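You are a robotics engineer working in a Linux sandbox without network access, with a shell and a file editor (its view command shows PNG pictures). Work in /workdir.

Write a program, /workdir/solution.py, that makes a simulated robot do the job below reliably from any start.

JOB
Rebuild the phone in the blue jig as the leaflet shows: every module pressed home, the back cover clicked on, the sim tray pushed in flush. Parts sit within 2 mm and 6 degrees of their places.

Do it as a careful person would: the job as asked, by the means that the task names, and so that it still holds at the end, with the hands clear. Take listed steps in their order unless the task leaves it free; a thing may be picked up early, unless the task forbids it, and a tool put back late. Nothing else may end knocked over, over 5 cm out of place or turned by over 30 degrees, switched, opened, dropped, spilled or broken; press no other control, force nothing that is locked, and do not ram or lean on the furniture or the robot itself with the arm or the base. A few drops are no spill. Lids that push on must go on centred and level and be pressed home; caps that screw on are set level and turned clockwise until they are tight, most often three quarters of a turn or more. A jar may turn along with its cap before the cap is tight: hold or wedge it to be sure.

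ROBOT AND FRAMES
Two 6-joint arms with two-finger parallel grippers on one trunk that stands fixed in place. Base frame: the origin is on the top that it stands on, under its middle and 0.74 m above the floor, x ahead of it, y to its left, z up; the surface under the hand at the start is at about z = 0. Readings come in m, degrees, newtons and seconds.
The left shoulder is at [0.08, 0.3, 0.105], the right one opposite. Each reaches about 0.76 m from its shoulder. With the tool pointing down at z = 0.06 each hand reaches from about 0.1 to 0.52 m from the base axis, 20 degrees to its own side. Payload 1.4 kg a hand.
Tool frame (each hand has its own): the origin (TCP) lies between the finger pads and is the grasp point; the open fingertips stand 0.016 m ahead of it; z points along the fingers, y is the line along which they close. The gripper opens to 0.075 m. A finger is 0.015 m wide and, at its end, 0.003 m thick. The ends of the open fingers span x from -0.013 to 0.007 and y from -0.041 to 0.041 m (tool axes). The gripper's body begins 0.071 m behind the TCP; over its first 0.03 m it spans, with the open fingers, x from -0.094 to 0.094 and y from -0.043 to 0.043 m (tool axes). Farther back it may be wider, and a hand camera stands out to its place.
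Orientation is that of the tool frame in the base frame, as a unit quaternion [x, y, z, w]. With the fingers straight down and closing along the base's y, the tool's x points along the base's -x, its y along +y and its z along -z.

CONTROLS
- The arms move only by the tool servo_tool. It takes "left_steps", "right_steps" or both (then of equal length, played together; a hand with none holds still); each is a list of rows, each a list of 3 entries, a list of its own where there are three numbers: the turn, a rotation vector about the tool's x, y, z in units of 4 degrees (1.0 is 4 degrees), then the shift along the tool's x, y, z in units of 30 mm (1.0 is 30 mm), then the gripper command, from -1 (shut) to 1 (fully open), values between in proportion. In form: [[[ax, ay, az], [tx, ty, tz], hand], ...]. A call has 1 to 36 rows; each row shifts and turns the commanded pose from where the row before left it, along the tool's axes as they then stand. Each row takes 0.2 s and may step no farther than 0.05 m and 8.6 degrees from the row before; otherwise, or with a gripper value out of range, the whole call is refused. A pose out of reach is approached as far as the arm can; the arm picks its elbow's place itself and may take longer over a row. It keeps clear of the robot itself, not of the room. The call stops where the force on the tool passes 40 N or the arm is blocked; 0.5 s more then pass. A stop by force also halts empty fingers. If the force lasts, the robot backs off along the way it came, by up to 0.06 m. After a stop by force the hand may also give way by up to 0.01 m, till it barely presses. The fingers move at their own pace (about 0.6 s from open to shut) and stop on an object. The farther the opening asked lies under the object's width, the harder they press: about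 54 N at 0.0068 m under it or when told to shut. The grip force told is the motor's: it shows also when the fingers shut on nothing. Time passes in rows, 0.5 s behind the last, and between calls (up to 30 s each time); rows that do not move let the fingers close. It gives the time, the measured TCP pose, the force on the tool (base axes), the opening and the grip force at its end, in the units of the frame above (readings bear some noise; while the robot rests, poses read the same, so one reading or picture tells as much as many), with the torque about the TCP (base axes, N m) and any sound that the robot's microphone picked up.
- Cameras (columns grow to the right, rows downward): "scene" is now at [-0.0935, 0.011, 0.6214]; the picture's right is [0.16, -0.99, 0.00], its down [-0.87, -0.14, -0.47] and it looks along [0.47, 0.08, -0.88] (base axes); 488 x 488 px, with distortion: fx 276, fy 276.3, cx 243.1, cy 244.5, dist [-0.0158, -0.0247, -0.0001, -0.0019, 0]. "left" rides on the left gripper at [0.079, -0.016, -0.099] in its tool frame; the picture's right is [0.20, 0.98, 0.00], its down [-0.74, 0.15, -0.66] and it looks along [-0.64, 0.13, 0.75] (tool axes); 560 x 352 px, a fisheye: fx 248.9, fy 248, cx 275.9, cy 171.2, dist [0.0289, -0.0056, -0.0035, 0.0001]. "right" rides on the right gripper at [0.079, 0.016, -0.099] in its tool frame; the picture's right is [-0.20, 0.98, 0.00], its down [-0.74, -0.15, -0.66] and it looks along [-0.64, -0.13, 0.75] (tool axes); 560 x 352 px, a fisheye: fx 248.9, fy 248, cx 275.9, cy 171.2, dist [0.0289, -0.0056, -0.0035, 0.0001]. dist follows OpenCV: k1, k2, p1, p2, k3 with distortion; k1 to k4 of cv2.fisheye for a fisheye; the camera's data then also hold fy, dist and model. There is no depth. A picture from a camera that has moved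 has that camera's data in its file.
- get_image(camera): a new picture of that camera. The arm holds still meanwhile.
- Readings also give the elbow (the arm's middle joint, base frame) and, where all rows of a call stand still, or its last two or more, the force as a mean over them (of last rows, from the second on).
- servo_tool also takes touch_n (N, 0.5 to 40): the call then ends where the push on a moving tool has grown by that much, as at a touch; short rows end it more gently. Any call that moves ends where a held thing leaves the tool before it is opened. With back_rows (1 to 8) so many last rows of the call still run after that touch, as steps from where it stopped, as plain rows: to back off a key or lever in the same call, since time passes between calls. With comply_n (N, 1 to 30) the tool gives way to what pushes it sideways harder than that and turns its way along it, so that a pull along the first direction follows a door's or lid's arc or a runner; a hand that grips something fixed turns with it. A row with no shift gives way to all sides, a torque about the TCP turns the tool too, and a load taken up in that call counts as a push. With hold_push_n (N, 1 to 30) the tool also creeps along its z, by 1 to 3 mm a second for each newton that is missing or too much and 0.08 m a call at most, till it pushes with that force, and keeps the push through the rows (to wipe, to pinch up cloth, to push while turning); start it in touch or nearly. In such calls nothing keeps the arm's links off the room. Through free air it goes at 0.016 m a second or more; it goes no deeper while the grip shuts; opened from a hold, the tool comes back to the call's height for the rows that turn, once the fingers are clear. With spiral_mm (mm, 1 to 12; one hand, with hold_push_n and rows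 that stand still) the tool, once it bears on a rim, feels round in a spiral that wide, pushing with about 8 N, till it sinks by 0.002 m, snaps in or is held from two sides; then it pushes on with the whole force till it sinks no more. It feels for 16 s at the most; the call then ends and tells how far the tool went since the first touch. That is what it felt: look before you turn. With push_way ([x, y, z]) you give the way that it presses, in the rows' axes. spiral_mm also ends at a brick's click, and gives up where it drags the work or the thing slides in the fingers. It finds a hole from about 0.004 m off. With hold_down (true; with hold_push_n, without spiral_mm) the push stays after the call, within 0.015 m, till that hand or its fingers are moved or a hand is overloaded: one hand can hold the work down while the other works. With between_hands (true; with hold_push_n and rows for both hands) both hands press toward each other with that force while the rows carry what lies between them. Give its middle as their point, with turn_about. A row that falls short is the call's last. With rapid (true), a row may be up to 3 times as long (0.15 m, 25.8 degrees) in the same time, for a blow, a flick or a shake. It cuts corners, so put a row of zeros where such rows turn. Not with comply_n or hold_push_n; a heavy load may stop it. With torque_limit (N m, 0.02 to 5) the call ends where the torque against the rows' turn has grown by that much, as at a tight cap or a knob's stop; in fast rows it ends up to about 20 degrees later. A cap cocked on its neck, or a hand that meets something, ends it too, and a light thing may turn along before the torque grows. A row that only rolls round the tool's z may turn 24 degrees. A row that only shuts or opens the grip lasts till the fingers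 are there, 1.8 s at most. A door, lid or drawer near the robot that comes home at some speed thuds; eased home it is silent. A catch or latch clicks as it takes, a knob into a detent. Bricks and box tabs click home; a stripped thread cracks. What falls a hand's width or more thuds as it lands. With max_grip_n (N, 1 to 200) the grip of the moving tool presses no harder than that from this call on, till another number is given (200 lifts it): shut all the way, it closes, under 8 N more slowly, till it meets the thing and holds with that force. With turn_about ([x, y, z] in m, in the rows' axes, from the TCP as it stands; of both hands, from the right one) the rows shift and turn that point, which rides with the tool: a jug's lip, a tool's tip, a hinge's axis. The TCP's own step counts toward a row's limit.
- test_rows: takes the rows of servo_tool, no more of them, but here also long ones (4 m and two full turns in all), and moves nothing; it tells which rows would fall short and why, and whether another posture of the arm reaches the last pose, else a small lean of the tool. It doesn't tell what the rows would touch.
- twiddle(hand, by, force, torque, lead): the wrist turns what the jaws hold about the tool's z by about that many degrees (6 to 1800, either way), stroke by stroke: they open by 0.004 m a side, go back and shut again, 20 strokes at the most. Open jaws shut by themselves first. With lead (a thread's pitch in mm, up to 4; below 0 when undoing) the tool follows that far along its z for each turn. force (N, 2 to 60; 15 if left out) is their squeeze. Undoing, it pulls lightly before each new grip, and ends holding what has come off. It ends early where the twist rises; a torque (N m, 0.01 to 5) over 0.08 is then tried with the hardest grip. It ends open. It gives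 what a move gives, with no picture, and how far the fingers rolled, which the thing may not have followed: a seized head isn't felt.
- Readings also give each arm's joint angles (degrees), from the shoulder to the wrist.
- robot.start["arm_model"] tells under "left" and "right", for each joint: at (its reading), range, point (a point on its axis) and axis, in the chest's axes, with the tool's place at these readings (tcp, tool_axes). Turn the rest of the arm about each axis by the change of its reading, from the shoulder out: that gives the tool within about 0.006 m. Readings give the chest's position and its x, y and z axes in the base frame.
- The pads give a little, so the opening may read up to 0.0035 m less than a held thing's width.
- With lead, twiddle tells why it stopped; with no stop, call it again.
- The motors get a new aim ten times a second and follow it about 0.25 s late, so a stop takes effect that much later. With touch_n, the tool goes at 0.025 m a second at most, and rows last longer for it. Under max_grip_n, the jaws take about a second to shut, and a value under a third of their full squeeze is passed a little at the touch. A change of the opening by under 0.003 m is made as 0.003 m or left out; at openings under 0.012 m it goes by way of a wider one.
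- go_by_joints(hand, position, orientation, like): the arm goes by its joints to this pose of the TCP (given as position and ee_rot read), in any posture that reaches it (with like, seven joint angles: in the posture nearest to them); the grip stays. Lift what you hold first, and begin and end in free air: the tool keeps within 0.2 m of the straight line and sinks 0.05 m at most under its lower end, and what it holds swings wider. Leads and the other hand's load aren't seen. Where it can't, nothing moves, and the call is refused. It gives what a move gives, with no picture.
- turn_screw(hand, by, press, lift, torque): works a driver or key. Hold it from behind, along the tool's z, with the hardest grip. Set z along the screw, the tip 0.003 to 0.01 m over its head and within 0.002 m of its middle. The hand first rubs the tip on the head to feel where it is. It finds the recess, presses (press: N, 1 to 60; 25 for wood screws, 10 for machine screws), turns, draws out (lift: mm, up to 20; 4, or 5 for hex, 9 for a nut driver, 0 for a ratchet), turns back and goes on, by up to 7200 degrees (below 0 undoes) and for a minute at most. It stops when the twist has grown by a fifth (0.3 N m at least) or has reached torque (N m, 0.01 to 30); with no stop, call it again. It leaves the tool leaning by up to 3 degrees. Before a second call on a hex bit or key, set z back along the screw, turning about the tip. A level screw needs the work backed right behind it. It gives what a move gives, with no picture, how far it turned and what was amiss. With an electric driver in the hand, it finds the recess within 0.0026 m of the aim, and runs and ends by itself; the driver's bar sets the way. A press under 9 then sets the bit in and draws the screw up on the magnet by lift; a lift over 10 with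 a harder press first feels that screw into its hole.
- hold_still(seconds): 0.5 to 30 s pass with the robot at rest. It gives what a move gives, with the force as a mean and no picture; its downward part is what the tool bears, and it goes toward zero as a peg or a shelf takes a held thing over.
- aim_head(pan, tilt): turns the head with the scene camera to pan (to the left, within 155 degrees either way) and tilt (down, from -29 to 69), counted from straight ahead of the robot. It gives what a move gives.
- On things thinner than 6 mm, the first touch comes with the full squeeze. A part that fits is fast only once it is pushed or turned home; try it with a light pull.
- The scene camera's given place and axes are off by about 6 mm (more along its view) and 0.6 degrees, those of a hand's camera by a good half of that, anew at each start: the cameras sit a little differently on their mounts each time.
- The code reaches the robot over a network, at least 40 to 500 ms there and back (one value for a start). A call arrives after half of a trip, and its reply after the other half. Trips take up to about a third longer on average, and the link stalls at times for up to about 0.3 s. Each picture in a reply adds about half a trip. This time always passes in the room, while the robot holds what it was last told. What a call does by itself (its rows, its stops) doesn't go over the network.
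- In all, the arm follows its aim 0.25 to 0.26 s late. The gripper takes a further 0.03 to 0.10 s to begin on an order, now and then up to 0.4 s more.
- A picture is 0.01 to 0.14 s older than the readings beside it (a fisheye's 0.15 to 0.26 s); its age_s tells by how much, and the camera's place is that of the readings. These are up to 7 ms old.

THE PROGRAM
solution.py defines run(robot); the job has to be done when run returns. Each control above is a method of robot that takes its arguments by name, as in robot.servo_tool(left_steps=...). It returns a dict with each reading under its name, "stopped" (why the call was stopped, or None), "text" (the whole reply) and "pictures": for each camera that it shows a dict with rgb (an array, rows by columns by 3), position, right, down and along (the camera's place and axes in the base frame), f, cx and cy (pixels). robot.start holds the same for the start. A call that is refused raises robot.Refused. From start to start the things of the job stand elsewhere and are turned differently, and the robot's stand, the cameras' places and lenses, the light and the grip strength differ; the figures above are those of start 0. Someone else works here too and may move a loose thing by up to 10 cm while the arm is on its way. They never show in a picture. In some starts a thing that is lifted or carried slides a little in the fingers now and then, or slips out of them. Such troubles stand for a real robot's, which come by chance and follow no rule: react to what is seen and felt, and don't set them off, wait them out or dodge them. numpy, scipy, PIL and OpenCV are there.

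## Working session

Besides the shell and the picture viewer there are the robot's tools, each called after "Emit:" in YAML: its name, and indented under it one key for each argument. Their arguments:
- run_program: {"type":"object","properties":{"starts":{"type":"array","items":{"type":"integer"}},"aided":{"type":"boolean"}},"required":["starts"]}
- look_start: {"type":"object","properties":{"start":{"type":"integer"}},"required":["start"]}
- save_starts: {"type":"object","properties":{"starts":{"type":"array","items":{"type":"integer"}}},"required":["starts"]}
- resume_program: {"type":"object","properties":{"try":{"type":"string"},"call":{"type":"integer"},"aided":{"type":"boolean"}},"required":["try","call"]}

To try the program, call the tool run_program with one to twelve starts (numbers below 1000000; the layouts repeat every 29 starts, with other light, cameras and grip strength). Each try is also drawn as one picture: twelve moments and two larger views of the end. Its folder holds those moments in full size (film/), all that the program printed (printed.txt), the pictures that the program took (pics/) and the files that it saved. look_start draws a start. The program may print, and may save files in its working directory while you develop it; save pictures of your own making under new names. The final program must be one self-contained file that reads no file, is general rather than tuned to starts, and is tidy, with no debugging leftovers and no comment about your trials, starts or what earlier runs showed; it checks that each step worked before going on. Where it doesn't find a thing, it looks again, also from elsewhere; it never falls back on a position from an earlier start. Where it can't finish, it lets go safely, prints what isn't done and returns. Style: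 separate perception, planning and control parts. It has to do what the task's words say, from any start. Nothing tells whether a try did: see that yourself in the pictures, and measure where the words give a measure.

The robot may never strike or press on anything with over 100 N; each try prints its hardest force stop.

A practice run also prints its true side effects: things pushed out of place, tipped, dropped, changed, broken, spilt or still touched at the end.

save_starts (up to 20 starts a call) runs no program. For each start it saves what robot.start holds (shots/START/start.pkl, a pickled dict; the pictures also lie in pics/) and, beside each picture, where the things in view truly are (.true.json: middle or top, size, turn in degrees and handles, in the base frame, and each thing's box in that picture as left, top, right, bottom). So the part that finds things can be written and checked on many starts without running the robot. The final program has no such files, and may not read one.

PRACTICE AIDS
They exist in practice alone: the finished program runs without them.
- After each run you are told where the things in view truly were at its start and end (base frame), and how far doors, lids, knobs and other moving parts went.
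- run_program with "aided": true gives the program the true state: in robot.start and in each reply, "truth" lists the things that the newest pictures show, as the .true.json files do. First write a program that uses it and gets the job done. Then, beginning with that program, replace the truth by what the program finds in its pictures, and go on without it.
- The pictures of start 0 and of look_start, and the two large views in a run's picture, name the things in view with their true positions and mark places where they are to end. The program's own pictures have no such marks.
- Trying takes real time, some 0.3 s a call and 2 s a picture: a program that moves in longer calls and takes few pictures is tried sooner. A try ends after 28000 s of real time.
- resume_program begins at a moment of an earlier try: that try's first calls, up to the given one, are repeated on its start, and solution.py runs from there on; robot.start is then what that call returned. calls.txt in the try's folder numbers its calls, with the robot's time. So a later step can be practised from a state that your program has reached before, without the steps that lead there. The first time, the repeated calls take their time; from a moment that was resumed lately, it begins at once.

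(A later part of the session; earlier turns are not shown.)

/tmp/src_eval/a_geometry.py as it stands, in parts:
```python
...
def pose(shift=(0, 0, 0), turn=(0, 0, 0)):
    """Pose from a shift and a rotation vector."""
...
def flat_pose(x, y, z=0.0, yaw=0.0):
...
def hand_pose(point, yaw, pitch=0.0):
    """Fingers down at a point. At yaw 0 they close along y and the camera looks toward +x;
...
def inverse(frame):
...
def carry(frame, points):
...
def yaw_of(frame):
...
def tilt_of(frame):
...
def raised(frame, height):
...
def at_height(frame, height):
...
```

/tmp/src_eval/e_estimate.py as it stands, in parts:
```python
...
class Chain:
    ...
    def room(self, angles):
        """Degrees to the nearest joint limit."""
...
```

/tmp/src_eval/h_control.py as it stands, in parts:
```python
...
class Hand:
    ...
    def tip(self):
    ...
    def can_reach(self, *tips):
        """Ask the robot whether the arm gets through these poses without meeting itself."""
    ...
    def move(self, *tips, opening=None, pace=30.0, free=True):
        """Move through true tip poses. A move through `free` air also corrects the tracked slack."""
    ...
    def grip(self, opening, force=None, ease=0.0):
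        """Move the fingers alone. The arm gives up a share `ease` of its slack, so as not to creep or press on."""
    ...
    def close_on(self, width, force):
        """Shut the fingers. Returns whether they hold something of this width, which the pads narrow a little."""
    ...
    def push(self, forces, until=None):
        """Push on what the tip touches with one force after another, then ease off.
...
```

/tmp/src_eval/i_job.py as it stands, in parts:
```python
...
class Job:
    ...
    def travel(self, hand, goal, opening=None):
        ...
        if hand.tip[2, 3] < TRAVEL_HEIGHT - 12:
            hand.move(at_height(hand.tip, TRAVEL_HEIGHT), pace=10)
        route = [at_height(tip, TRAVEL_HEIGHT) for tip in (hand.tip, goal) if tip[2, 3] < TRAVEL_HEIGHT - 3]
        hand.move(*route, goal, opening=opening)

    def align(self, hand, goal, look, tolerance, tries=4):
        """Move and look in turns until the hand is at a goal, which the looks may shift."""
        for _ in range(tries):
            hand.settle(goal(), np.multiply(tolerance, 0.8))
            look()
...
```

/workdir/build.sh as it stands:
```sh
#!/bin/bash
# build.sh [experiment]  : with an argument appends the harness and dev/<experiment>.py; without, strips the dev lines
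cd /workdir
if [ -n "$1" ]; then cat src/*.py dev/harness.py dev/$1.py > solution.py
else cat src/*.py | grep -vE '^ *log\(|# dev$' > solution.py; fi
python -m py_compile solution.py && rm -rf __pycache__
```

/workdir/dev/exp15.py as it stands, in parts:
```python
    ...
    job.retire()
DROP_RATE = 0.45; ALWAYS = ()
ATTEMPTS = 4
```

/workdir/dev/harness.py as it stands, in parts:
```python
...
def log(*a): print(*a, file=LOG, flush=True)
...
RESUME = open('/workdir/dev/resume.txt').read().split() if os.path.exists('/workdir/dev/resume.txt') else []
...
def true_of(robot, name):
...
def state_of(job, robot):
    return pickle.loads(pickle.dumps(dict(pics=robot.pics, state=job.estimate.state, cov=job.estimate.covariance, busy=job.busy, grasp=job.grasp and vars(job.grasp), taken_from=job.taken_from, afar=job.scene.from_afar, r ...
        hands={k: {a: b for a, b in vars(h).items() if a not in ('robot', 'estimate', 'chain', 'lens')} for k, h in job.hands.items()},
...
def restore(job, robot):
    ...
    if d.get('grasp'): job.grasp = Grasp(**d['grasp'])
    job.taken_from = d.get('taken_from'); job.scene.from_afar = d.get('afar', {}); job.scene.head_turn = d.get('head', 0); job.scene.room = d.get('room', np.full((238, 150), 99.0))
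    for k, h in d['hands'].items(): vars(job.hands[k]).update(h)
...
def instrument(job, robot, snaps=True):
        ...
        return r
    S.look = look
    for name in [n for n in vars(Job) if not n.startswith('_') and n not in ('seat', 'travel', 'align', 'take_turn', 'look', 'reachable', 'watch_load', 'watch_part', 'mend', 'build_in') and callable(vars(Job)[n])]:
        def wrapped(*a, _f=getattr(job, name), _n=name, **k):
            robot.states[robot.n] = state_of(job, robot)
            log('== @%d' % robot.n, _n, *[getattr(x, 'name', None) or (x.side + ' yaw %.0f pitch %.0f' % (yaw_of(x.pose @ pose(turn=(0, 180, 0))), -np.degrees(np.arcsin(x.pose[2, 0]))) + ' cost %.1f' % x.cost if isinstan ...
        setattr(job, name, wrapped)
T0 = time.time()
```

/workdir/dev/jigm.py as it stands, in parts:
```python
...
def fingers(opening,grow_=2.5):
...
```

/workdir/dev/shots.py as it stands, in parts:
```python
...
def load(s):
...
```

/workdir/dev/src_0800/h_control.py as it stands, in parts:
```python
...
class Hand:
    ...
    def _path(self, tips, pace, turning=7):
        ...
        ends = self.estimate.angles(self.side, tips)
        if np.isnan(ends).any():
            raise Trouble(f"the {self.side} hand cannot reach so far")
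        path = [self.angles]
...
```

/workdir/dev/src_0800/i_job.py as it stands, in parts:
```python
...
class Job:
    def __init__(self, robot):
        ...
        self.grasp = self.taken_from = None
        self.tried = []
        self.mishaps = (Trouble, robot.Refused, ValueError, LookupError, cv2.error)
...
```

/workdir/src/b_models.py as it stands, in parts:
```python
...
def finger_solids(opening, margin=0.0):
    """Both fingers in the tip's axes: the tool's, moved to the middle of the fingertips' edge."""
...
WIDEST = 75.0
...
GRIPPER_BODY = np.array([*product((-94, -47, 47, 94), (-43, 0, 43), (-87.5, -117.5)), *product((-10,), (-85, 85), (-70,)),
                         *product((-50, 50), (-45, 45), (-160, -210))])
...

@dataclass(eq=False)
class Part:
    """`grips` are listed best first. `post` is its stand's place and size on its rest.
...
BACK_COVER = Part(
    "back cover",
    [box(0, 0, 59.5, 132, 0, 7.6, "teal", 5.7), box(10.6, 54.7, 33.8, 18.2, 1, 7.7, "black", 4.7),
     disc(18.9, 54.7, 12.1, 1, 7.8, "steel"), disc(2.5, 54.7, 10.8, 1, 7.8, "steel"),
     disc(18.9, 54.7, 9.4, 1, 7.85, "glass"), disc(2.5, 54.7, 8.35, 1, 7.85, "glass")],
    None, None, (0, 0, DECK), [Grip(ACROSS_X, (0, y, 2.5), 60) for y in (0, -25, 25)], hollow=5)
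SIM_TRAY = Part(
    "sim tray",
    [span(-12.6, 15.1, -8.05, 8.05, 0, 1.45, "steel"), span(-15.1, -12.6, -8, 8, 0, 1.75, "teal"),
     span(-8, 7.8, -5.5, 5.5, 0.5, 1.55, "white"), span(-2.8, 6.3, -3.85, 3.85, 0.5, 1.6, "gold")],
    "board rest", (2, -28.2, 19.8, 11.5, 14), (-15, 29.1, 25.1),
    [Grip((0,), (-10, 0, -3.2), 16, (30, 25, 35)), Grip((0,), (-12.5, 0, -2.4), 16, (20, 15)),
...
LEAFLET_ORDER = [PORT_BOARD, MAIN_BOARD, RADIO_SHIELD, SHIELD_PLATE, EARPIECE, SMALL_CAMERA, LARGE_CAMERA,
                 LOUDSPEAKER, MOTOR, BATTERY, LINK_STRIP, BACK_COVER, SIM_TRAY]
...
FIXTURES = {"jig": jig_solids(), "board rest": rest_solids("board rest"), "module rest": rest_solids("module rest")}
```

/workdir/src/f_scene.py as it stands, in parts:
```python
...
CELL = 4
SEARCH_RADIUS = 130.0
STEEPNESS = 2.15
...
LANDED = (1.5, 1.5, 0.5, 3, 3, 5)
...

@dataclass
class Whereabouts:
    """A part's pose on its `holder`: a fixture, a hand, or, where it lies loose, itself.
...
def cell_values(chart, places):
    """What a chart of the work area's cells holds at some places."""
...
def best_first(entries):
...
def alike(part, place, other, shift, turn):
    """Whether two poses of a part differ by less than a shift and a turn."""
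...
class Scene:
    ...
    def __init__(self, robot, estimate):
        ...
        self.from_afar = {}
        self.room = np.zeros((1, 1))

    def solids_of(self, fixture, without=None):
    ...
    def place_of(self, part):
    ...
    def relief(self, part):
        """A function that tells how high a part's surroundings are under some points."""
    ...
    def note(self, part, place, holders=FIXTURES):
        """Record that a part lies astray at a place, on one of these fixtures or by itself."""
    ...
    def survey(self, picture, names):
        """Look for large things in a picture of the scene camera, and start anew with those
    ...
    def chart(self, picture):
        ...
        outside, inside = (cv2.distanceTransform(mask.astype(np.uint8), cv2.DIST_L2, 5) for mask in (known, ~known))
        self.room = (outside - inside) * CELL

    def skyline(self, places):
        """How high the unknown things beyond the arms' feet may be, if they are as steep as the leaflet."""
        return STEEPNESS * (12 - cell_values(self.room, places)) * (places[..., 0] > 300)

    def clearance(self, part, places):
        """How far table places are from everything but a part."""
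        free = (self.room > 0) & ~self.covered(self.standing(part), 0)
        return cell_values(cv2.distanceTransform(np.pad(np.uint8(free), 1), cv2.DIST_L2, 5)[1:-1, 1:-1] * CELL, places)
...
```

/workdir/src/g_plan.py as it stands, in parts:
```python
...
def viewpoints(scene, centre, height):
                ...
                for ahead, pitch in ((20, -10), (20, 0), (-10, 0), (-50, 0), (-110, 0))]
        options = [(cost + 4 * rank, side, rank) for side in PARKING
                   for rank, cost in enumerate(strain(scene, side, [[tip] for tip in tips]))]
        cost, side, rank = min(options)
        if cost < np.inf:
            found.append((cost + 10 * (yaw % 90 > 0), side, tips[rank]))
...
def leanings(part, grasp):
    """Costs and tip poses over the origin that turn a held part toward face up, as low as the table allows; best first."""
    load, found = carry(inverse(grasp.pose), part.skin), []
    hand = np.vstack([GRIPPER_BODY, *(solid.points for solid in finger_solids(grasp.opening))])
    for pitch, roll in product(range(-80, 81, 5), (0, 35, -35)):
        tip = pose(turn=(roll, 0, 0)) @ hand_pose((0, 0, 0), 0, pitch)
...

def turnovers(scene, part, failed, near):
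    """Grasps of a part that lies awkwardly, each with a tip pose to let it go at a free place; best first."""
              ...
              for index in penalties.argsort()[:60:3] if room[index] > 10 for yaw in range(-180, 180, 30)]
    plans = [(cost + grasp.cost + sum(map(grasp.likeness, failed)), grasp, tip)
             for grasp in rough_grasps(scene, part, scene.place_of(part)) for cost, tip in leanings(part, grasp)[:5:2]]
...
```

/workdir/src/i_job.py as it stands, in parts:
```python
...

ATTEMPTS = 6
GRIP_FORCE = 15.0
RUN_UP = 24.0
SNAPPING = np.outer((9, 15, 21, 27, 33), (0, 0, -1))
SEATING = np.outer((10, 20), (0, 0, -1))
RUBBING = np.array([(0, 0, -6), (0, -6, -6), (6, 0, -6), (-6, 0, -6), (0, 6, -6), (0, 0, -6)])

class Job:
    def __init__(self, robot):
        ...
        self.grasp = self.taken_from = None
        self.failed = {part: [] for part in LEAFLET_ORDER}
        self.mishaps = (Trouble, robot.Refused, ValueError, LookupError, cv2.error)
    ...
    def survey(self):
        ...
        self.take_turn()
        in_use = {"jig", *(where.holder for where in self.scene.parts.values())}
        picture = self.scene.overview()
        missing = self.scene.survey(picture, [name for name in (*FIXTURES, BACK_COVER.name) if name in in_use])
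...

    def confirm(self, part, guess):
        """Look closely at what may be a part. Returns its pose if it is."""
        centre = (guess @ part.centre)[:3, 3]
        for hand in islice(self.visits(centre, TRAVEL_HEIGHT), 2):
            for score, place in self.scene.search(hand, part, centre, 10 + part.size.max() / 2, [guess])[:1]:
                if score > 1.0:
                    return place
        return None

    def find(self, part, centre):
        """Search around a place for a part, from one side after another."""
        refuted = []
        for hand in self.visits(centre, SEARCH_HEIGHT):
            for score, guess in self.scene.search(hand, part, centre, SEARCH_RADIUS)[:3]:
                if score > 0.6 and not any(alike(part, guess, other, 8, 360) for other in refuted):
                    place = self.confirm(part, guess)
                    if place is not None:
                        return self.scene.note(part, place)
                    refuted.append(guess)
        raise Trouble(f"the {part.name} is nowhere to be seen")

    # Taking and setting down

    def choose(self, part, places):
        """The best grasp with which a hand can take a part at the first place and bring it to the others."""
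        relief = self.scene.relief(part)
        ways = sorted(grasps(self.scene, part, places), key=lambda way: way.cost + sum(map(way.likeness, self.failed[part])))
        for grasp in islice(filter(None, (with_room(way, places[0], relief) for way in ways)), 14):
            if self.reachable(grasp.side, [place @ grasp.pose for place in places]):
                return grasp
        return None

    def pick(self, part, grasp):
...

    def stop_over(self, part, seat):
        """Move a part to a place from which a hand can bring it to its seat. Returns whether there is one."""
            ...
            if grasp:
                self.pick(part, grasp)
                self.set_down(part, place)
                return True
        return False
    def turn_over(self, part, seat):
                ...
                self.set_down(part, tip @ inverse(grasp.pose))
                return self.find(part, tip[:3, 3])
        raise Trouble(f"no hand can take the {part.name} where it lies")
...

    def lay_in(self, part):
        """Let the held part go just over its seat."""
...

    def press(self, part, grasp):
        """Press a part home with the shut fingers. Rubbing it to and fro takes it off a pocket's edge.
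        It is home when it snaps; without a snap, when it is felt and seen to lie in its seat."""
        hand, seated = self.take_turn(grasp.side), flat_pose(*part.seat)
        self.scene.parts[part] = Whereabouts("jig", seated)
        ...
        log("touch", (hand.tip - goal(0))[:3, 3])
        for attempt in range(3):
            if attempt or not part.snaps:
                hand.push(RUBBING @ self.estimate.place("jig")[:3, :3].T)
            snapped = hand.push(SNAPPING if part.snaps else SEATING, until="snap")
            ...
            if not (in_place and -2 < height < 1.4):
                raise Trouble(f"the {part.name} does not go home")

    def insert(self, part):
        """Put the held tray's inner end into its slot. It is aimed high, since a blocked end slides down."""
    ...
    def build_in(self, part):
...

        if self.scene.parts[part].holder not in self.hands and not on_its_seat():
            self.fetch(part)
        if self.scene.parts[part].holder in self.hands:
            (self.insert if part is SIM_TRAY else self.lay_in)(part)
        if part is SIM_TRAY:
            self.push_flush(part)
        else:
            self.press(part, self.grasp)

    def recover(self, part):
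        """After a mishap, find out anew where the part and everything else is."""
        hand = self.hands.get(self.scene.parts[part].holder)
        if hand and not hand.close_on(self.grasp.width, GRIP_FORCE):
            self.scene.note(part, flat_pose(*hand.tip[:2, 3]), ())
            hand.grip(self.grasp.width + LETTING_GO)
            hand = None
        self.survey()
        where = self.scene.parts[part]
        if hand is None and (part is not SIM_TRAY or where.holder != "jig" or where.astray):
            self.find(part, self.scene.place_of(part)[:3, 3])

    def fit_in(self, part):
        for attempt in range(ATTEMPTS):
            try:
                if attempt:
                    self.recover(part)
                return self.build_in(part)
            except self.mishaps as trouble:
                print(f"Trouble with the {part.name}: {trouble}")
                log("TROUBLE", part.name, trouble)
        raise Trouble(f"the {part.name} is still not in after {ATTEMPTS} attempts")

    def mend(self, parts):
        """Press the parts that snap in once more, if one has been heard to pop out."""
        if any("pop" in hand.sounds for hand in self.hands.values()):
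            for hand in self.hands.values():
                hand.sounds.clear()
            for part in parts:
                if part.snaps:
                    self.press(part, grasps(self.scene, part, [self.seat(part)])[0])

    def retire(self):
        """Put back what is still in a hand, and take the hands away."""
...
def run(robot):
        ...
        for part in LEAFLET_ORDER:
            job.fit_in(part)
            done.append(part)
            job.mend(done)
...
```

```bash
cd /workdir && python - <<'E'
p='src/i_job.py'; s=open(p).read()
s=s.replace("self.failed","self.tried")
a=s.index('    def confirm('); b=s.index('    # Taking and setting down')
s=s[:a]+'''    def confirm(self, part, guess):
        """Look closely at what may be a part, until it is clear how it lies. Returns its pose if it is the part."""
        centre, views, guesses, ranking = (guess @ part.centre)[:3, 3], [], [guess], [(0, guess)]
        for hand in islice(self.visits(centre, TRAVEL_HEIGHT), 4):
            views.append(View(self.scene, hand, part))
            guesses += [place for _, place in views[-1].candidates(centre, 10 + part.size.max() / 2)[:3]]
            ranking = verdicts(views, guesses)
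            (score, place), *others = ranking
            rival = max([0.6] + [other for other, frame in others if not alike(part, frame, place, 8, 30)])
            log("confirm", [(round(a, 2), (b @ part.centre)[:3, 3].round(), round(yaw_of(b)), round(tilt_of(b))) for a, b in ranking[:5]])
            if (score - rival) * len(views) > 0.4 or len(views) > 1 and score < 0.5:
                break
        return ranking[0][1] if ranking[0][0] > 0.75 else None

    def find(self, part, centre):
        """Search for a part around a place from several sides, and then farther off."""
        refuted = []
        around = [carry(flat_pose(*centre, turn), (SEARCH_RADIUS, 0, 0)) for turn in range(0, 360, 45)]
        for middle, count in [(centre, 5)] + [(middle, 1) for middle in around]:
            for hand in islice(self.visits(middle, SEARCH_HEIGHT), count):
                candidates = View(self.scene, hand, part).candidates(middle, SEARCH_RADIUS)
                log("search", [(round(a, 2), (b @ part.centre)[:3, 3].round(), round(yaw_of(b)), round(tilt_of(b))) for a, b in candidates[:5]])
                for score, guess in candidates[:3]:
                    spot = (guess @ part.centre)[:3, 3]
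                    if score > 0.7 and all(np.linalg.norm(spot - other) > 10 for other in refuted):
                        place = self.confirm(part, guess)
                        if place is not None:
                            return self.scene.note(part, place)
                        refuted.append(spot)
        raise Trouble(f"the {part.name} is nowhere to be seen")

'''+s[b:]
s=s.replace('''        in_use = {"jig", *(where.holder for where in self.scene.parts.values())}
''','''        in_use = {"jig", *(where.holder for where in self.scene.parts.values() if where.holder in FIXTURES or not where.astray)}
''')
s=s.replace('''    def stop_over(self, part, seat):''','''    def shift(self, part, grasp, place):
        """Take a part and lay it down elsewhere."""
        self.pick(part, grasp)
        self.tried[part].append(grasp)
        self.set_down(part, place)

    def stop_over(self, part, seat):''')
s=s.replace('''                self.pick(part, grasp)
                self.set_down(part, place)
                return True''','''                self.shift(part, grasp, place)
                return True''').replace('''                self.pick(part, grasp)
                self.set_down(part, tip @ inverse(grasp.pose))
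''','''                self.shift(part, grasp, tip @ inverse(grasp.pose))
''')
s=s.replace('''                hand.push(RUBBING @ self.estimate.place("jig")[:3, :3].T)''','''                hand.push(RUBBING * (sideways, sideways, 6) @ self.estimate.place("jig")[:3, :3].T)''')
s=s.replace('''        for attempt in range(3):
            if attempt or not part.snaps:''','''        sideways = 4 if part.size.max() < 20 else 6
        for attempt in range(3):
            if attempt or not part.snaps:''')
s=s.replace("RUBBING = np.array([(0, 0, -6), (0, -6, -6), (6, 0, -6), (-6, 0, -6), (0, 6, -6), (0, 0, -6)])","RUBBING = np.array([(0, 0, -1), (0, -1, -1), (1, 0, -1), (-1, 0, -1), (0, 1, -1), (0, 0, -1)])")
s=s.replace("ATTEMPTS = 6","ATTEMPTS = 8")
s=s.replace('''    def press(self, part, grasp):
        """Press a part home with the shut fingers. Rubbing it to and fro takes it off a pocket's edge.
        It is home when it snaps; without a snap, when it is felt and seen to lie in its seat."""
        hand, seated''','''    def press(self, part, grasp=None):
        """Press a part home with the shut fingers. Rubbing it to and fro takes it off a pocket's edge.
        It is home when it snaps; without a snap, when it is felt and seen to lie in its seat."""
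        grasp = grasp or self.stance(part)
        hand, seated''')
s=s.replace('''                raise Trouble(f"the {part.name} does not go home")
''','''                raise Trouble(f"the {part.name} does not go home")
        return snapped
''')
s=s.replace('''    def lay_in(self, part):''','''    def stance(self, part):
        """A hand and a pose from which to work on a part that is in the phone."""
        for grasp in grasps(self.scene, part, [self.seat(part)])[:14]:
            if self.reachable(grasp.side, [self.seat(part) @ grasp.pose]):
                return grasp
        raise Trouble(f"no hand gets at the {part.name}'s seat")

    def lay_in(self, part):''')
a=s.index('        if self.scene.parts[part].holder not in self.hands and not on_its_seat():'); b=s.index('    def retire(self):')
s=s[:a]+'''        if self.scene.parts[part].holder not in self.hands and not on_its_seat():
            self.fetch(part)
        held = self.scene.parts[part].holder in self.hands
        if held:
            (self.insert if part is SIM_TRAY else self.lay_in)(part)
        if part is SIM_TRAY:
            self.push_flush(part)
        else:
            self.press(part, self.grasp if held else None)

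    def recover(self, part):
        """After a mishap, find out anew where the part and everything else is.
        A part that is still in the hand is put back unless its grasp deserves another try."""
        hand = self.hands.get(self.scene.parts[part].holder)
        if hand and not hand.close_on(self.grasp.width, GRIP_FORCE):
            self.scene.note(part, flat_pose(*hand.tip[:2, 3]), ())
            hand.grip(self.grasp.width + LETTING_GO)
        elif hand and self.grasp in self.tried[part]:
            self.set_down(part, self.taken_from)
        elif hand:
            self.tried[part].append(self.grasp)
        self.survey()
        where = self.scene.parts[part]
        if where.holder not in self.hands and (part is not SIM_TRAY or where.holder != "jig" or where.astray):
            self.find(part, self.scene.place_of(part)[:3, 3])

    def fit_in(self, part, lost=False):
        for attempt in range(ATTEMPTS):
            try:
                if attempt or lost:
                    self.recover(part)
                return self.build_in(part)
            except self.mishaps as trouble:
                print(f"Trouble with the {part.name}: {trouble}")
                log("TROUBLE", part.name, trouble)
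        raise Trouble(f"the {part.name} is still not in after {ATTEMPTS} attempts")

    def mend(self, parts):
        """If a part has been heard to pop out and not to snap back, press the parts once more, the latest first."""
        sounds = [hand.sounds.pop() for hand in self.hands.values() for _ in list(hand.sounds)]
        if "pop" in sounds and sounds.count("snap") - sounds.count("pop") < parts[-1].snaps:
            for part in [BACK_COVER] if BACK_COVER in parts else parts[::-1]:
                try:
                    if part.snaps and self.press(part):
                        break
                except self.mishaps as trouble:
                    print(f"Trouble in pressing the {part.name} again: {trouble}")

    def is_seated(self, part):
        """Whether a part shows in its seat, from one side or another."""
        for hand in islice(self.visits(self.seat(part)[:3, 3], TRAVEL_HEIGHT), 3):
            seen = self.scene.look(hand, "jig", part, LANDED).part
            if seen is not None and alike(part, seen, flat_pose(*part.seat), 2, 8):
                return True
        return False

    def inspect(self, parts):
        """See that the parts which nothing holds are still in their seats, and put back any that is not."""
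        for part in parts:
            if not part.snaps and not self.is_seated(part):
                self.fit_in(part, lost=True)

'''+s[b:]
s=s.replace('''            job.fit_in(part)
            done.append(part)''','''            if part is BACK_COVER:
                job.inspect(done)
            job.fit_in(part)
            done.append(part)''')
open(p,'w').write(s)

p='src/g_plan.py'; s=open(p).read()
s=s.replace("@dataclass\nclass Grasp:","@dataclass(eq=False)\nclass Grasp:").replace("def turnovers(scene, part, failed, near):","def turnovers(scene, part, tried, near):").replace("sum(map(grasp.likeness, failed))","sum(map(grasp.likeness, tried))")
s=s.replace('''        options = [(cost + 4 * rank, side, rank) for side in PARKING
                   for rank, cost in enumerate(strain(scene, side, [[tip] for tip in tips]))]
        cost, side, rank = min(options)
''','''        clear = [(points[:, 2] > scene.skyline(points)).all() for points in (carry(tip, hand_outline(WIDEST)) for tip in tips)]
        options = [(cost + 4 * rank if clear[rank] else np.inf, side, rank) for side in PARKING
                   for rank, cost in enumerate(strain(scene, side, [[tip] for tip in tips]))]
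        cost, side, rank = min(options)
''')
s=s.replace('''    load, found = carry(inverse(grasp.pose), part.skin), []
    hand = np.vstack([GRIPPER_BODY, *(solid.points for solid in finger_solids(grasp.opening))])
''','''    load, hand, found = carry(inverse(grasp.pose), part.skin), hand_outline(grasp.opening), []
''')
open(p,'w').write(s)

p='src/b_models.py'; s=open(p).read()
s=s.replace('''@dataclass
class Grip:''','''def hand_outline(opening):
    return np.vstack([GRIPPER_BODY, *(solid.points for solid in finger_solids(opening))])


@dataclass
class Grip:''')
open(p,'w').write(s)

p='src/h_control.py'; s=open(p).read()
s=s.replace("        if np.isnan(ends).any():\n","        if self.chain.room(ends).min() < -2:\n")
open(p,'w').write(s)

p='src/f_scene.py'; s=open(p).read()
s=s.replace("        self.room = np.zeros((1, 1))\n","        self.charts = []\n")
s=s.replace("        self.room = (outside - inside) * CELL\n","        self.charts.append((outside - inside) * CELL)\n")
s=s.replace('''        """How high the unknown things beyond the arms' feet may be, if they are as steep as the leaflet."""
        return STEEPNESS * (12 - cell_values(self.room, places))''','''        """How high the unknown things that stood beyond the arms' feet at first may be, if they are as steep as the leaflet."""
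        return STEEPNESS * (12 - cell_values(self.charts[0], places))''')
s=s.replace("free = (self.room > 0) &","free = (self.charts[-1] > 0) &")
open(p,'w').write(s)

p='dev/harness.py'; s=open(p).read()
s=s.replace("room=job.scene.room,","charts=job.scene.charts,").replace("job.scene.room = d.get('room', np.full((238, 150), 99.0))","job.scene.charts = d.get('charts') or [d['room']]")
s=s.replace("'mend', 'build_in')","'mend', 'build_in', 'visits', 'shift', 'stance')")
open(p,'w').write(s)
for f in ('dev/exp12.py','dev/exp15.py'):
    s=open(f).read()
    s=s.replace("            job.fit_in(part)\n","            if part is BACK_COVER and (i > first or not RESUME): job.inspect(LEAFLET_ORDER[:i])\n            job.fit_in(part)\n")
    open(f,'w').write(s)
E
grep -n "\.room\b" src/*.py; cat dev/o1.txt dev/o2.txt
```

```text
src/g_plan.py:70:    room = scene.estimate.chains[side].room(angles).min((1, 2))
src/h_control.py:73:        if self.chain.room(ends).min() < -2:
```

```bash
cd /workdir/dev; cat > t63.py <<'E'
from core import *
import pickle,glob
R={}
for f in sorted(glob.glob('resc*.pkl')): R.update(pickle.load(open(f,'rb')))
for k,r in R.items():
    tr=r['truth']; d=lambda p:np.linalg.norm(((p@r['centre'])[:3,3]-tr[0])[:2]); ok=lambda p:d(p)<26 and abs(tilt_of(p)-tr[2])<35
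    near=[i for i,x in enumerate(r['kinds']) if x=='near']
    rows=sorted(r['rows'],key=lambda g:-sum(g[1][i][0] for i in near))
    f=lambda g:' '.join('%.2f(%s)'%(s,'' if n is None else '%+.1f'%n[2]) if i in near else '%.2f'%s for i,(s,n) in enumerate(g[1])).ljust(32)+' t%3.0f'%tilt_of(g[0])
    good=[g for g in rows if ok(g[0])]; bad=[g for g in rows if not ok(g[0])]
    far=' '.join('-' if not c else ('G' if ok(c[0][1]) else 'g' if d(c[0][1])<26 else 'X')+'%.1f'%c[0][0] for c,x in zip(r['cands'],r['kinds']) if x=='far')
    print(k[0],k[1][:8].ljust(8),'%3d'%tr[2],far.ljust(10),'|',f(good[0]) if good else ' '*37,'|',f(bad[0])+' d%.0f'%d(bad[0][0]) if bad else '')
E
sleep 540; python t63.py
```

```text
44 port boa   0 G1.9 G2.0  | 1.92 2.03 2.00(+0.5) 2.05(+0.5)  t  0 | 1.25 0.83 1.27(-0.0) 1.33(-0.0)  t180 d6
44 main boa 165 G1.7 G1.7  | 1.75 1.74 1.86(-0.0) 1.68(-0.0)  t165 | 1.26 1.41 1.41(-0.3) 1.25(-0.3)  t 15 d8
44 radio sh   0 - G1.3     | 0.00 1.31 1.51(+0.1) 1.54(+0.3)  t  0 | 0.00 1.14 1.35(-0.0) 0.98(-0.0)  t180 d7
44 shield p 180 G1.7 G1.3  | 1.69 1.35 1.75(+0.2) 1.08(-0.6)  t180 | 1.41 1.08 1.38(-0.4) 1.48(-0.3)  t  0 d10
44 earpiece   0 G2.3 G2.2  | 2.28 0.00 2.27(+0.6) 2.21(+0.7)  t  0 | 1.34 0.00 1.00(+0.5) 1.51(+0.6)  t 90 d11
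44 small ca  15 G1.8 G1.8  | 1.77 1.76 1.86(+0.4) 1.76(+0.5)  t  0 | 0.93 0.71 1.08(+0.4) 0.89(+0.3)  t180 d44
44 large ca 147 X1.3 X0.8  | 1.18 0.00 0.00() 0.00()          t180 | 0.00 1.26 1.23(+0.3) 1.30(+0.5)  t 90 d27
44 vibratio   0 G1.6 G1.8  | 1.58 1.77 1.96(+0.5) 1.96(+0.5)  t  0 | 1.11 1.08 1.26(-0.0) 1.34(-0.0)  t180 d5
44 loudspea   0 G2.1 G2.2  | 2.02 2.16 2.35(+0.7) 2.33(+0.7)  t  0 | 1.34 1.38 1.23(+0.0) 1.42(+0.2)  t180 d1
44 battery    3 X0.6 g1.0  | 0.00 0.84 0.58(-0.2) 0.00()      t 21 | 0.00 0.98 0.00() 0.61(-0.0)      t161 d12
44 link str   2 G1.9 G1.7  | 1.91 1.75 1.95(+0.4) 1.99(+0.5)  t  1 | 1.21 1.18 1.47(+0.1) 1.30(-0.3)  t174 d16
44 back cov  11 X1.2 g1.5  | 0.97 1.26 1.25(+0.3) 0.68(-0.2)  t  0 | 0.00 1.49 1.09(-0.0) 1.00(+0.3)  t180 d6
44 sim tray  19 G1.3 G1.5  | 1.53 1.52 0.00() 1.73(+0.4)      t 18 | 0.00 0.00 1.20(+0.4) 0.00()      t163 d40
45 port boa   0 G2.2 G2.0  | 2.18 1.96 2.09(+0.5) 1.91(+0.5)  t  0 | 1.55 0.88 1.09(-0.0) 1.04(-0.0)  t180 d9
45 main boa  21 G1.4 G1.5  | 1.37 1.55 1.51(+0.2) 1.79(+0.3)  t 19 | 0.81 1.16 1.03(-0.0) 1.21(-0.0)  t164 d18
45 radio sh  90 G1.8 G2.1  | 1.34 2.08 1.89(+0.4) 1.49(-0.0)  t 90 | 0.00 1.01 1.28(-0.1) 0.00()      t180 d21
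45 shield p   0 G1.7 G1.7  | 1.71 1.68 1.74(+0.5) 1.73(+0.5)  t  0 | 1.36 1.34 1.20(-0.1) 1.07(-0.0)  t180 d18
45 earpiece  28 G1.7 G2.2  | 1.80 2.25 2.22(+0.7) 2.07(+0.6)  t 25 | 0.91 1.44 1.51(+0.0) 1.17(+0.1)  t163 d21
45 small ca   0 X1.3 G1.9  | 0.94 1.92 1.82(+0.4) 2.05(+0.5)  t  0 | 0.00 0.00 0.00() 1.08(+0.6)      t 90 d36
46 port boa   4 G1.8       | 1.77 1.75(+0.5) 2.08(+0.6)       t  6 | 1.56 0.76(-0.0) 1.72(+0.4)       t 47 d13
46 main boa  10 G1.0 G1.6  | 1.03 1.60 1.46(+0.3) 1.46(+0.3)  t 10 | 0.70 1.12 0.96(-0.0) 1.01(-0.0)  t176 d8
46 radio sh  15 G1.4 G1.5  | 1.40 1.50 0.48(-0.2) 1.46(+0.2)  t  8 | 0.97 1.22 0.46(-0.0) 1.03(-0.2)  t169 d9
46 shield p 180 G1.6 G1.3  | 1.58 1.29 1.22(-0.1)             t180 | 1.29 1.11 0.93(-0.3)             t  5 d8
46 earpiece  90 G2.1 X1.1  | 2.02 1.71 2.04(+0.6) 2.24(+0.7)  t 90 | 0.00 0.00 0.92(+0.1) 1.79(+0.7)  t  0 d5
46 small ca 163 G1.4 X1.1  | 0.00 0.00 1.66(-0.0) 1.55(+0.6)  t164 | 0.00 0.00 1.04(-0.2) 0.96(+0.4)  t105 d12
46 large ca  90 G2.0 X1.1  | 1.97 1.75 1.96(+0.7) 1.86(+0.6)  t 90 | 
46 vibratio  90 G1.1 g1.4  | 1.11 1.64 1.55(+0.4) 1.25(+0.4)  t 90 | 0.00 1.38 0.72(-0.1) 0.84(-0.0)  t180 d12
46 loudspea   0 G2.2 G2.3  | 2.19 2.28 2.24(+0.7) 2.27(+0.7)  t  0 | 1.19 1.14 1.25(+0.4) 1.27(+0.4)  t 38 d26
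46 battery    3 G1.3 G1.5  | 1.33 1.41 1.07(+0.1) 1.16(+0.1)  t  2 | 0.00 0.60 0.71(-0.2) 0.66(-0.2)  t171 d12
46 back cov   5 G1.5 G1.7  | 1.52 1.73 1.64(+0.6) 1.79(+0.6)  t  0 | 0.88 1.17 0.90(-0.0) 1.25(+0.1)  t180 d11
46 sim tray   7 G1.7 G1.8  | 1.74 1.81 1.41(+0.6) 1.58(+0.4)  t  0 | 1.69 0.82 0.00() 1.17(+0.1)      t180 d8
47 port boa  19 G2.0 G1.9  | 1.96 1.93 1.88(+0.5) 1.89(+0.5)  t 21 | 1.61 1.72 1.18(+0.3) 0.83(-0.1)  t 71 d3
47 main boa   0 G1.5 G1.6  | 1.49 1.61 1.53(+0.2) 1.86(+0.2)  t  0 | 0.96 1.23 1.25(-0.0) 1.48(-0.0)  t180 d14
47 radio sh   0 G1.4 G1.4  | 1.36 1.27 1.60(+0.4) 1.45(+0.3)  t  0 | 1.10 0.98 0.94(-0.0) 0.93(-0.0)  t180 d14
47 shield p 165 G1.6 G1.2  | 0.00 1.49 1.01(-0.0) 1.61(+0.0)  t169 | 0.00 1.37 0.57(-0.3) 1.33(-0.4)  t  7 d19
47 earpiece 180 G2.1 G2.1  | 1.92 1.91 2.22(+0.6) 2.05(+0.3)  t180 | 1.43 1.60 1.58(+0.6) 1.81(-0.0)  t 90 d11
47 small ca  90 G2.1 X0.9  | 2.07 2.05 2.00(+0.6) 0.00()      t 90 | 0.00 0.83 0.88(-0.0) 1.47(+0.6)  t159 d33
47 large ca   0 G1.8 G2.1  | 0.00 2.07 1.98(+0.5) 2.02(+0.5)  t  0 | 0.00 0.00 0.83(+0.1) 0.00()      t  0 d43
47 vibratio  90 g1.5 g1.3  | 1.55 0.00 1.13(-0.1) 1.88(+0.5)  t 91 | 1.56 1.16 0.76(+0.0) 1.00(-0.0)  t164 d3
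```

```bash
cd /workdir && pkill -f t61.py; python - <<'E'
p='src/i_job.py'; s=open(p).read()
a=s.index('    def confirm('); b=s.index('    # Taking and setting down')
s=s[:a]+'''    def confirm(self, part, guess):
        """Look closely at what may be a part, until it is clear how it lies. Returns a score and its pose."""
        centre, views, guesses, best = (guess @ part.centre)[:3, 3], [], [guess], (0, guess)
        for hand in islice(self.visits(centre, TRAVEL_HEIGHT), 4):
            views.append(View(self.scene, hand, part))
            guesses += [place for _, place in views[-1].candidates(centre, 10 + part.size.max() / 2)[:3]]
            best, *others = verdicts(views, guesses)
            rival = max([0.6] + [score for score, place in others if not alike(part, place, best[1], 8, 30)])
            log("confirm", [(round(a, 2), (b @ part.centre)[:3, 3].round(), round(yaw_of(b)), round(tilt_of(b))) for a, b in [best, *others][:5]])
            if (best[0] - rival) * len(views) > 0.45 or len(views) > 1 and best[0] < 0.5:
                break
        return best

    def find(self, part, centre):
        """Search for a part around a place from several sides, and then farther off."""
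        examined, best = [], (0, None)
        around = [carry(flat_pose(*centre, turn), (SEARCH_RADIUS, 0, 0)) for turn in range(0, 360, 45)]
        for middle, count in [(centre, 4)] + [(middle, 1) for middle in around]:
            for hand in islice(self.visits(middle, SEARCH_HEIGHT), count):
                candidates = View(self.scene, hand, part).candidates(middle, SEARCH_RADIUS)
                log("search", [(round(a, 2), (b @ part.centre)[:3, 3].round(), round(yaw_of(b)), round(tilt_of(b))) for a, b in candidates[:5]])
                for score, guess in candidates[:3]:
                    spot = (guess @ part.centre)[:3, 3]
                    if score > LIKELY and all(np.linalg.norm(spot - other) > 8 for other in examined):
                        examined.append(spot)
                        best = best_first([best, self.confirm(part, guess)])[0]
                        if best[0] > CERTAIN:
                            return self.scene.note(part, best[1])
            if best[0] > LIKELY:
                return self.scene.note(part, best[1])
        raise Trouble(f"the {part.name} is nowhere to be seen")

'''+s[b:]
s=s.replace("GRIP_FORCE = 15.0\n","LIKELY, CERTAIN = 0.75, 1.15  # scores of a search\nGRIP_FORCE = 15.0\n")
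s=s.replace("        return self.find(part, tip[:3, 3])","        return self.find(part, tip[:3, 3] * (1, 1, 0))")
open(p,'w').write(s)
s=open('dev/exp15.py').read()
s=s.replace("""        hand.move(at_height(hand.tip, TRAVEL_HEIGHT), pace=10)
""","""        hand.move(at_height(hand.tip, TRAVEL_HEIGHT), pace=10)
        if rng.random() < TUMBLE:
            spot = hand.tip; spot[:2, 3] += rng.random() * (goal[:2, 3] - spot[:2, 3]); spot = raised(spot, 30 + 70 * (part is BACK_COVER))
            for tip in [spot @ pose(turn=(0, a, 0)) for a in rng.permutation([-80, 80])]:
                if strain(job.scene, hand.side, [[tip]])[0] < np.inf and hand.can_reach(spot, tip):
                    hand.move(at_height(hand.tip, spot[2, 3]), spot, tip); hand.grip(job.grasp.width + 8); hand.move(spot)
                    log('DROP', part.name, 'tumbled', hand.tip[:3, 3]); raise Trouble('injected drop')
""").replace("DROP_RATE = 0.45; ALWAYS = ()\nATTEMPTS = 4","DROP_RATE = 0.4; ALWAYS = (); TUMBLE = 0.7\nATTEMPTS = 4")
open('dev/exp15.py','w').write(s)
s=open('dev/harness.py').read()
s=s.replace("""    S.look = look
""","""    S.look = look
    note = S.note
    def noted(part, place, *a):
        note(part, place, *a); log('NOTE', part.name, S.parts[part].holder, (place @ part.centre)[:3, 3].round(), round(yaw_of(place)), 'tilt', round(tilt_of(place)), 'TRUE', true_of(robot, part.name))
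    S.note = noted
""")
open('dev/harness.py','w').write(s)
E
cat dev/mock.py | head -50; ./build.sh exp15
```

```text
"""Crude offline stand-in for the robot: perfect arms, my own renderer, no contact. usage: mock.py START [fast]"""
import sys, os, pickle, runpy, copy
import numpy as np
os.makedirs('/tmp/mock', exist_ok=True); os.chdir('/tmp/mock')
G = runpy.run_path('/workdir/solution.py'); G = G['run'].__globals__; globals().update({k: v for k, v in G.items() if not k.startswith('__')})
class Mock:
    class Refused(Exception): pass
    def __init__(s, n):
        s.start = st = pickle.load(open(f'/workdir/shots/{n}/start.pkl', 'rb')); lay = pickle.load(open('/workdir/dev/layouts.pkl', 'rb'))
        s.fix = {f: flat_pose(*lay[n, f][:2], 0, lay[n, f][2]) for f in FIXTURES}
        s.parts = {p: s.fix[p.rest] @ flat_pose(*p.post[:2], POST_TOP) for p in LEAFLET_ORDER if p.rest}
        c = [v for k, v in lay.items() if k[0] == n and 'cover' in k[1]][0]; s.parts[BACK_COVER] = flat_pose(c[0], c[1], 0, c[2])
        s.ch = {h: Chain(st['arm_model'][h], st['chest position']) for h in ('left', 'right')}; s.T = {}; s.C = {}; s.link = {}; s.q = {}; s.op = {}; s.held = {}; s.lens = {}; s.mount = {}; s.clock = 0
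        for h in s.ch:
            T = np.eye(4); T[:3, :3] = Rotation.from_quat(st[h + '_ee_rot']).as_matrix(); T[:3, 3] = np.array(st[h + '_position']) * 1000
            s.T[h] = T; s.C[h] = T; s.q[h] = s.ch[h].solve(T); s.link[h] = s.q[h].copy(); s.op[h] = 75; s.held[h] = None; s.lens[h] = Lens(st['pictures'][h])
            s.mount[h] = inverse(camera_pose(st['pictures'][h])) @ T @ TIP_IN_TOOL
            st['pictures'][h] = s.get_image(h)['pictures'][h]
    def reply(s, stopped=None, text=''):
        r = dict(stopped=stopped, text=text, clock=s.clock, heard='snap')
        for h in s.ch:
            q = np.zeros(7); q[s.ch[h].used] = s.q[h]
            r.update({h + '_position': s.T[h][:3, 3] / 1000, h + '_ee_rot': Rotation.from_matrix(s.T[h][:3, :3]).as_quat(), h + '_opening': s.op[h] / 1000, h + '_force': [0, 0, 0], h + '_grip_force': 0, h + '_joint angles': q})
        return r
    def servo_tool(s, **k):
        h = 'left' if 'left_steps' in k else 'right'; rows = k[h + '_steps']; assert 1 <= len(rows) <= 36; s.clock += 0.8
        for turn, shift, g in rows:
            assert np.linalg.norm(turn) * 4 <= 8.6 and np.linalg.norm(shift) * 30 <= 50, (turn, shift)
            T = s.C[h] @ pose(np.array(shift) * 30, np.array(turn) * 4); q = s.ch[h].solve(T, s.q[h]); s.clock += 0.2
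            if s.ch[h].room(q) < 0: print('OUT OF REACH', h, q); s.C[h] = s.T[h]; return s.reply(text='out of reach')
            tip = T @ TIP_IN_TOOL
            if 'touch_n' in k and tip[2, 3] < 31: s.C[h] = s.T[h]; return s.reply('touch', 'heard a click')
            s.C[h], want = T, (g + 1) * 37.5; b = np.array([.11, .3, .15, .1, .07, .08])
            s.q[h] = s.q[h].clip(q - b, q + b); s.link[h] = np.r_[np.clip(s.link[h][0], s.q[h][0] - .13, s.q[h][0] + .13), s.q[h][1:]]
            s.T[h] = s.ch[h].forward(s.q[h]); tip = s.ch[h].forward(s.link[h]) @ TIP_IN_TOOL
            if s.held[h] is None and want < s.op[h] - 1:
                for p, P in s.parts.items():
                    for axis, point, w in p.grips:
                        if np.linalg.norm(carry(inverse(P), tip[:3, 3]) - point) < 3 and want < w <= s.op[h] and abs(tip[:3, 1] @ P[:3, 'xy'.index(axis)]) > 0.9: s.held[h] = p, inverse(tip) @ P, w
            if s.held[h] and want > s.held[h][2]:
                p = s.held[h][0]; s.held[h] = None; rel = inverse(s.fix['jig']) @ s.parts[p]
                if np.linalg.norm(rel[:2, 3] - p.seat[:2]) < 3: s.parts[p] = s.fix['jig'] @ flat_pose(*p.seat)
            s.op[h] = s.held[h][2] if s.held[h] else want
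            if s.held[h]: s.parts[s.held[h][0]] = tip @ s.held[h][1]
        return s.reply()
    def test_rows(s, **k): return dict(text='every row is in reach', stopped=None)
    def get_image(s, camera):
        if camera == 'scene': return dict(pictures=dict(scene=s.start['pictures']['scene']), text='')
        V = s.mount[camera] @ inverse(s.ch[camera].forward(s.link[camera]) @ TIP_IN_TOOL); L = s.lens[camera]
        B = [Body(FIXTURES[f], V @ P) for f, P in s.fix.items()] + [Body(p.solids, V @ P) for p, P in s.parts.items()]
```

```bash
cd /workdir/dev; cat > t65.py <<'E'
from core import *
import pickle
class FakeRobot:
    Refused=RuntimeError
    def __init__(s,start): s.start=start
def job_at(run,call=None):
    d=pickle.load(open(f'/workdir/runs/{run}/states.pkl','rb')); job=Job(FakeRobot(d['start'])); d=d['states'][call if call is not None else sorted(d['states'])[3]]
    job.estimate.state[:]=d['state']; job.estimate.covariance[:]=d['cov']; job.scene.from_afar=d['afar']; job.scene.charts=d.get('charts') or [d['room']]
    for k,h in d['hands'].items(): vars(job.hands[k]).update(h)
    job.scene.parts.update({p:Whereabouts(**d['parts'][p.name]) for p in LEAFLET_ORDER})
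    return job
if __name__=='__main__':
    rng=np.random.default_rng(0)
    for part in LEAFLET_ORDER:
        job=job_at(sys.argv[1]); S=job.scene
        for lie in part.lies[1:3]:
            seat=job.seat(part)
            while True:
                xy=seat[:2,3]+rng.normal(0,70,2); place=flat_pose(*xy,0,rng.random()*360)@lie
                if S.relief(part)(carry(place,part.skin)).max()==0 and xy[0]>150: break
            S.note(part,place); t=time.time(); L=list(islice(turnovers(S,part,[],seat[:3,3]),3))
            for g,tip in L[:1]:
                P=place@g.pose; rel=tip@inverse(g.pose)
                print(part.name[:10].ljust(10),'%3.0f'%tilt_of(lie),xy.round(),g.side,'pitch %.0f'%-np.degrees(np.arcsin(P[2,0])),'z %.1f'%P[2,3],'spare %.1f'%g.spare,'| tip',tip[:3,3].round(),'pitch %.0f roll %.0f'%tuple(-np.degrees(np.arcsin(tip[2,:2]))),'tilt %.0f fall %.0f'%(tilt_of(rel),carry(rel,part.skin)[:,2].min()),'%.1fs'%(time.time()-t))
            if not L: print(part.name,tilt_of(lie),xy,'NONE')
E
ls ../runs | tail -5; OMP_NUM_THREADS=1 python t65.py 033_start16
```

```text
032_start7
033_start11
033_start16
033_start17
033_start6
port board 180 [370.  75.] left pitch -20 z 2.1 spare 2.5 | tip [ 360. -190.   64.] pitch 70 roll -0 tilt 90 fall 22 0.3s
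port board  90 [374. -38.] right pitch -20 z 2.4 spare 9.3 | tip [ 360. -110.   11.] pitch 45 roll -0 tilt 25 fall 13 0.3s
main board 180 [383.   7.] left pitch -20 z 2.1 spare 1.9 | tip [ 400. -130.   53.] pitch 42 roll 35 tilt 102 fall 21 0.3s
radio shie 180 [388. 158.] left pitch -20 z 2.1 spare 1.0 | tip [180.  30.  22.] pitch 50 roll -0 tilt 110 fall 20 0.3s
radio shie  90 [272. 205.] left pitch 20 z 3.1 spare 10.0 | tip [400. 290.   5.] pitch -35 roll -0 tilt 35 fall 6 0.4s
shield pla 180 [395. 187.] left pitch -20 z 2.1 spare 1.2 | tip [ 360. -190.   33.] pitch 55 roll -0 tilt 105 fall 18 0.3s
earpiece   180 [172. 149.] left pitch -30 z 5.9 spare 1.1 | tip [400. 230.  22.] pitch 50 roll -0 tilt 100 fall 21 0.7s
earpiece    90 [227. 144.] left pitch 30 z 6.1 spare 4.8 | tip [ 340. -170.   11.] pitch -45 roll -0 tilt 15 fall 10 0.3s
small came 180 [392. 214.] left pitch -20 z 2.1 spare 6.1 | tip [360.  50.  22.] pitch 50 roll -0 tilt 110 fall 21 0.3s
small came  90 [351.  78.] left pitch 30 z 3.2 spare 9.3 | tip [380. 290.  11.] pitch -45 roll -0 tilt 15 fall 11 0.3s
large came 180 [338. 249.] left pitch -20 z 8.1 spare 0.1 | tip [380. 270.   5.] pitch 40 roll -0 tilt 120 fall 2 1.7s
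large came  90 [251. 187.] right pitch -20 z 2.9 spare 9.8 | tip [360. -50.  11.] pitch 45 roll -0 tilt 25 fall 11 0.3s
loudspeaker 180.0 [404.99  35.48] NONE
loudspeake  90 [212. 141.] left pitch -20 z 2.7 spare 9.5 | tip [ 460. -130.   11.] pitch 45 roll -0 tilt 25 fall 11 0.2s
vibration  180 [395.  -8.] right pitch 40 z 3.9 spare 3.6 | tip [360. -70.  22.] pitch -50 roll -0 tilt 90 fall 20 0.2s
vibration   90 [210.  83.] left pitch -20 z 2.4 spare 9.3 | tip [ 420. -150.   11.] pitch 45 roll -0 tilt 25 fall 11 0.3s
battery    180 [346. 152.] left pitch 20 z 5.7 spare 0.5 | tip [ 360. -190.   54.] pitch -65 roll -0 tilt 95 fall 18 0.5s
link strip 180 [416. 112.] left pitch 20 z 2.1 spare 2.8 | tip [ 300. -250.   65.] pitch -70 roll -0 tilt 90 fall 0 0.2s
link strip  90 [373. -87.] right pitch 0 z 0.0 spare 7.0 | tip [ 400. -150.   18.] pitch -28 roll 35 tilt 55 fall 0 0.3s
back cover 180 [394. -24.] left pitch -20 z 5.0 spare 3.1 | tip [ 400. -150.  120.] pitch 80 roll -0 tilt 80 fall -0 0.3s
sim tray   180 [221. -17.] right pitch -10 z 1.0 spare 0.1 | tip [360. -70.  33.] pitch 55 roll -0 tilt 115 fall 18 0.6s
```

```bash
cd /workdir; cat > dev/exp19.py <<'E'
def main(robot):
    # how low can the hand go at steep pitches
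    job = Job(robot); instrument(job, robot); job.begin(); S = job.scene; part = SIM_TRAY
    spots = np.mgrid[200:520:20, -400:400:20].reshape(2, -1).T
    spots = spots[S.clearance(part, spots) > 45]
    for pitch, roll in ((50, 0), (65, 0), (80, 0), (-50, 0), (-65, 0), (-80, 0), (0, 45), (0, -60)):
        lean = pose(turn=(roll, 0, 0)) @ hand_pose((0, 0, 0), 0, pitch); top = overhang(lean, hand_outline(20)) + 10
        tips = [flat_pose(*s, top, yaw) @ lean for s in spots for yaw in range(-180, 180, 30)]
        tips = [t for t in tips if S.clearance(part, carry(t, hand_outline(20))).min() > 8]
        opts = sorted([(c, side, i) for side in job.hands for i, c in enumerate(strain(S, side, [[t, at_height(t, 3)] for t in tips])) if c < 99])
        for c, side, i in opts[:10]:
            if job.reachable(side, [tips[i]]): break
        else: log('NONE', pitch, roll); continue
        hand = job.hands[side]; job.travel(hand, tips[i], 20)
        try:
            for z in np.arange(top, -6, -4):
                hand.move(at_height(tips[i], z), pace=2, free=False)
                log('DOWN', pitch, roll, round(z), hand.tip[2, 3].round(1), 'pitch %.1f' % -np.degrees(np.arcsin(hand.tip[2, 0])))
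                if hand.tip[2, 3] > z + 6: break
        except Trouble as t: log('TROUBLE', t)
        log('END', pitch, roll, 'bound', round(top - 10), 'fingers', round(overhang(lean, hand_outline(20)[len(GRIPPER_BODY):])), 'got', hand.tip[2, 3].round(1))
        hand.move(raised(tips[i], 40))
    job.take_turn()
E
./build.sh exp19
```

```text
(no output)
```

Emit:
run_program:
  starts: [6]

```text
start 6: the program crashed; ended at 219 s after 43 calls; force stops 0; side effects: none; picture: runs/034_start6/film.png
truly, at the start (base frame, m): earpiece middle [0.29, 0.242, 0.017], turned -71.0 degrees; phone battery middle [0.139, -0.156, 0.017], turned -73.0 degrees; loaded sim tray middle [0.244, 0.198, 0.015], turned -71.0 degrees; main board middle [0.181, 0.237, 0.016], turned -71.0 degrees; shield plate middle [0.191, 0.179, 0.015], turned -71.0 degrees; radio shield middle [0.303, 0.206, 0.015], turned -71.0 degrees; large camera middle [0.238, 0.264, 0.018], turned -71.0 degrees; small camera middle [0.278, 0.278, 0.018], turned -71.0 degrees; port board middle [0.16, -0.218, 0.016], turned -73.0 degrees; loudspeaker middle [0.216, -0.201, 0.017], turned -73.0 degrees; link strip middle [0.246, -0.143, 0.017], turned -73.0 degrees; back cover middle [0.415, 0.139, 0.004], turned -83.0 degrees; thumb nut middle [0.368, 0.39, 0.015], turned 90.0 degrees; thumb nut middle [0.428, 0.39, 0.015], turned 90.0 degrees; beeper middle [0.312, 0.394, 0.014], turned -90.0 degrees; coin battery middle [0.282, 0.394, 0.016], turned -90.0 degrees
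truly, at the end (base frame, m): earpiece middle [0.29, 0.242, 0.017], turned -71.0 degrees; vibration motor middle [0.204, -0.162, 0.017], turned -73.0 degrees; phone battery middle [0.139, -0.156, 0.017], turned -73.0 degrees; loaded sim tray middle [0.244, 0.198, 0.015], turned -71.0 degrees; main board middle [0.181, 0.237, 0.016], turned -71.0 degrees; shield plate middle [0.191, 0.179, 0.015], turned -71.0 degrees; radio shield middle [0.303, 0.206, 0.015], turned -71.0 degrees; large camera middle [0.238, 0.264, 0.018], turned -71.0 degrees; small camera middle [0.278, 0.278, 0.018], turned -71.0 degrees; port board middle [0.16, -0.218, 0.016], turned -73.0 degrees; loudspeaker middle [0.216, -0.201, 0.017], turned -73.0 degrees; link strip middle [0.246, -0.143, 0.017], turned -73.0 degrees; back cover middle [0.415, 0.139, 0.004], turned -83.0 degrees; socket clamp middle [0.222, 0.408, 0.016], turned -90.0 degrees; coin battery middle [0.282, 0.394, 0.016], turned -90.0 degrees; beeper middle [0.312, 0.394, 0.014], turned -90.0 degrees
Traceback (most recent call last):
  File "solution.py", line 2254, in run
    try: main(robot)
         ~~~~^^^^^^^
  File "solution.py", line 2310, in main
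    hand = job.hands[side]; job.travel(hand, tips[i], 20)
                            ~~~~~~~~~~^^^^^^^^^^^^^^^^^^^
  File "solution.py", line 1781, in travel
    hand.move(*route, goal, opening=opening)
    ~~~~~~~~~^^^^^^^^^^^^^^^^^^^^^^^^^^^^^^^
  File "solution.py", line 1685, in move
    raise Trouble(f"the {self.side} hand did not get through: {stopped}")
<run_path>.Trouble: the right hand did not get through: out of reach
```

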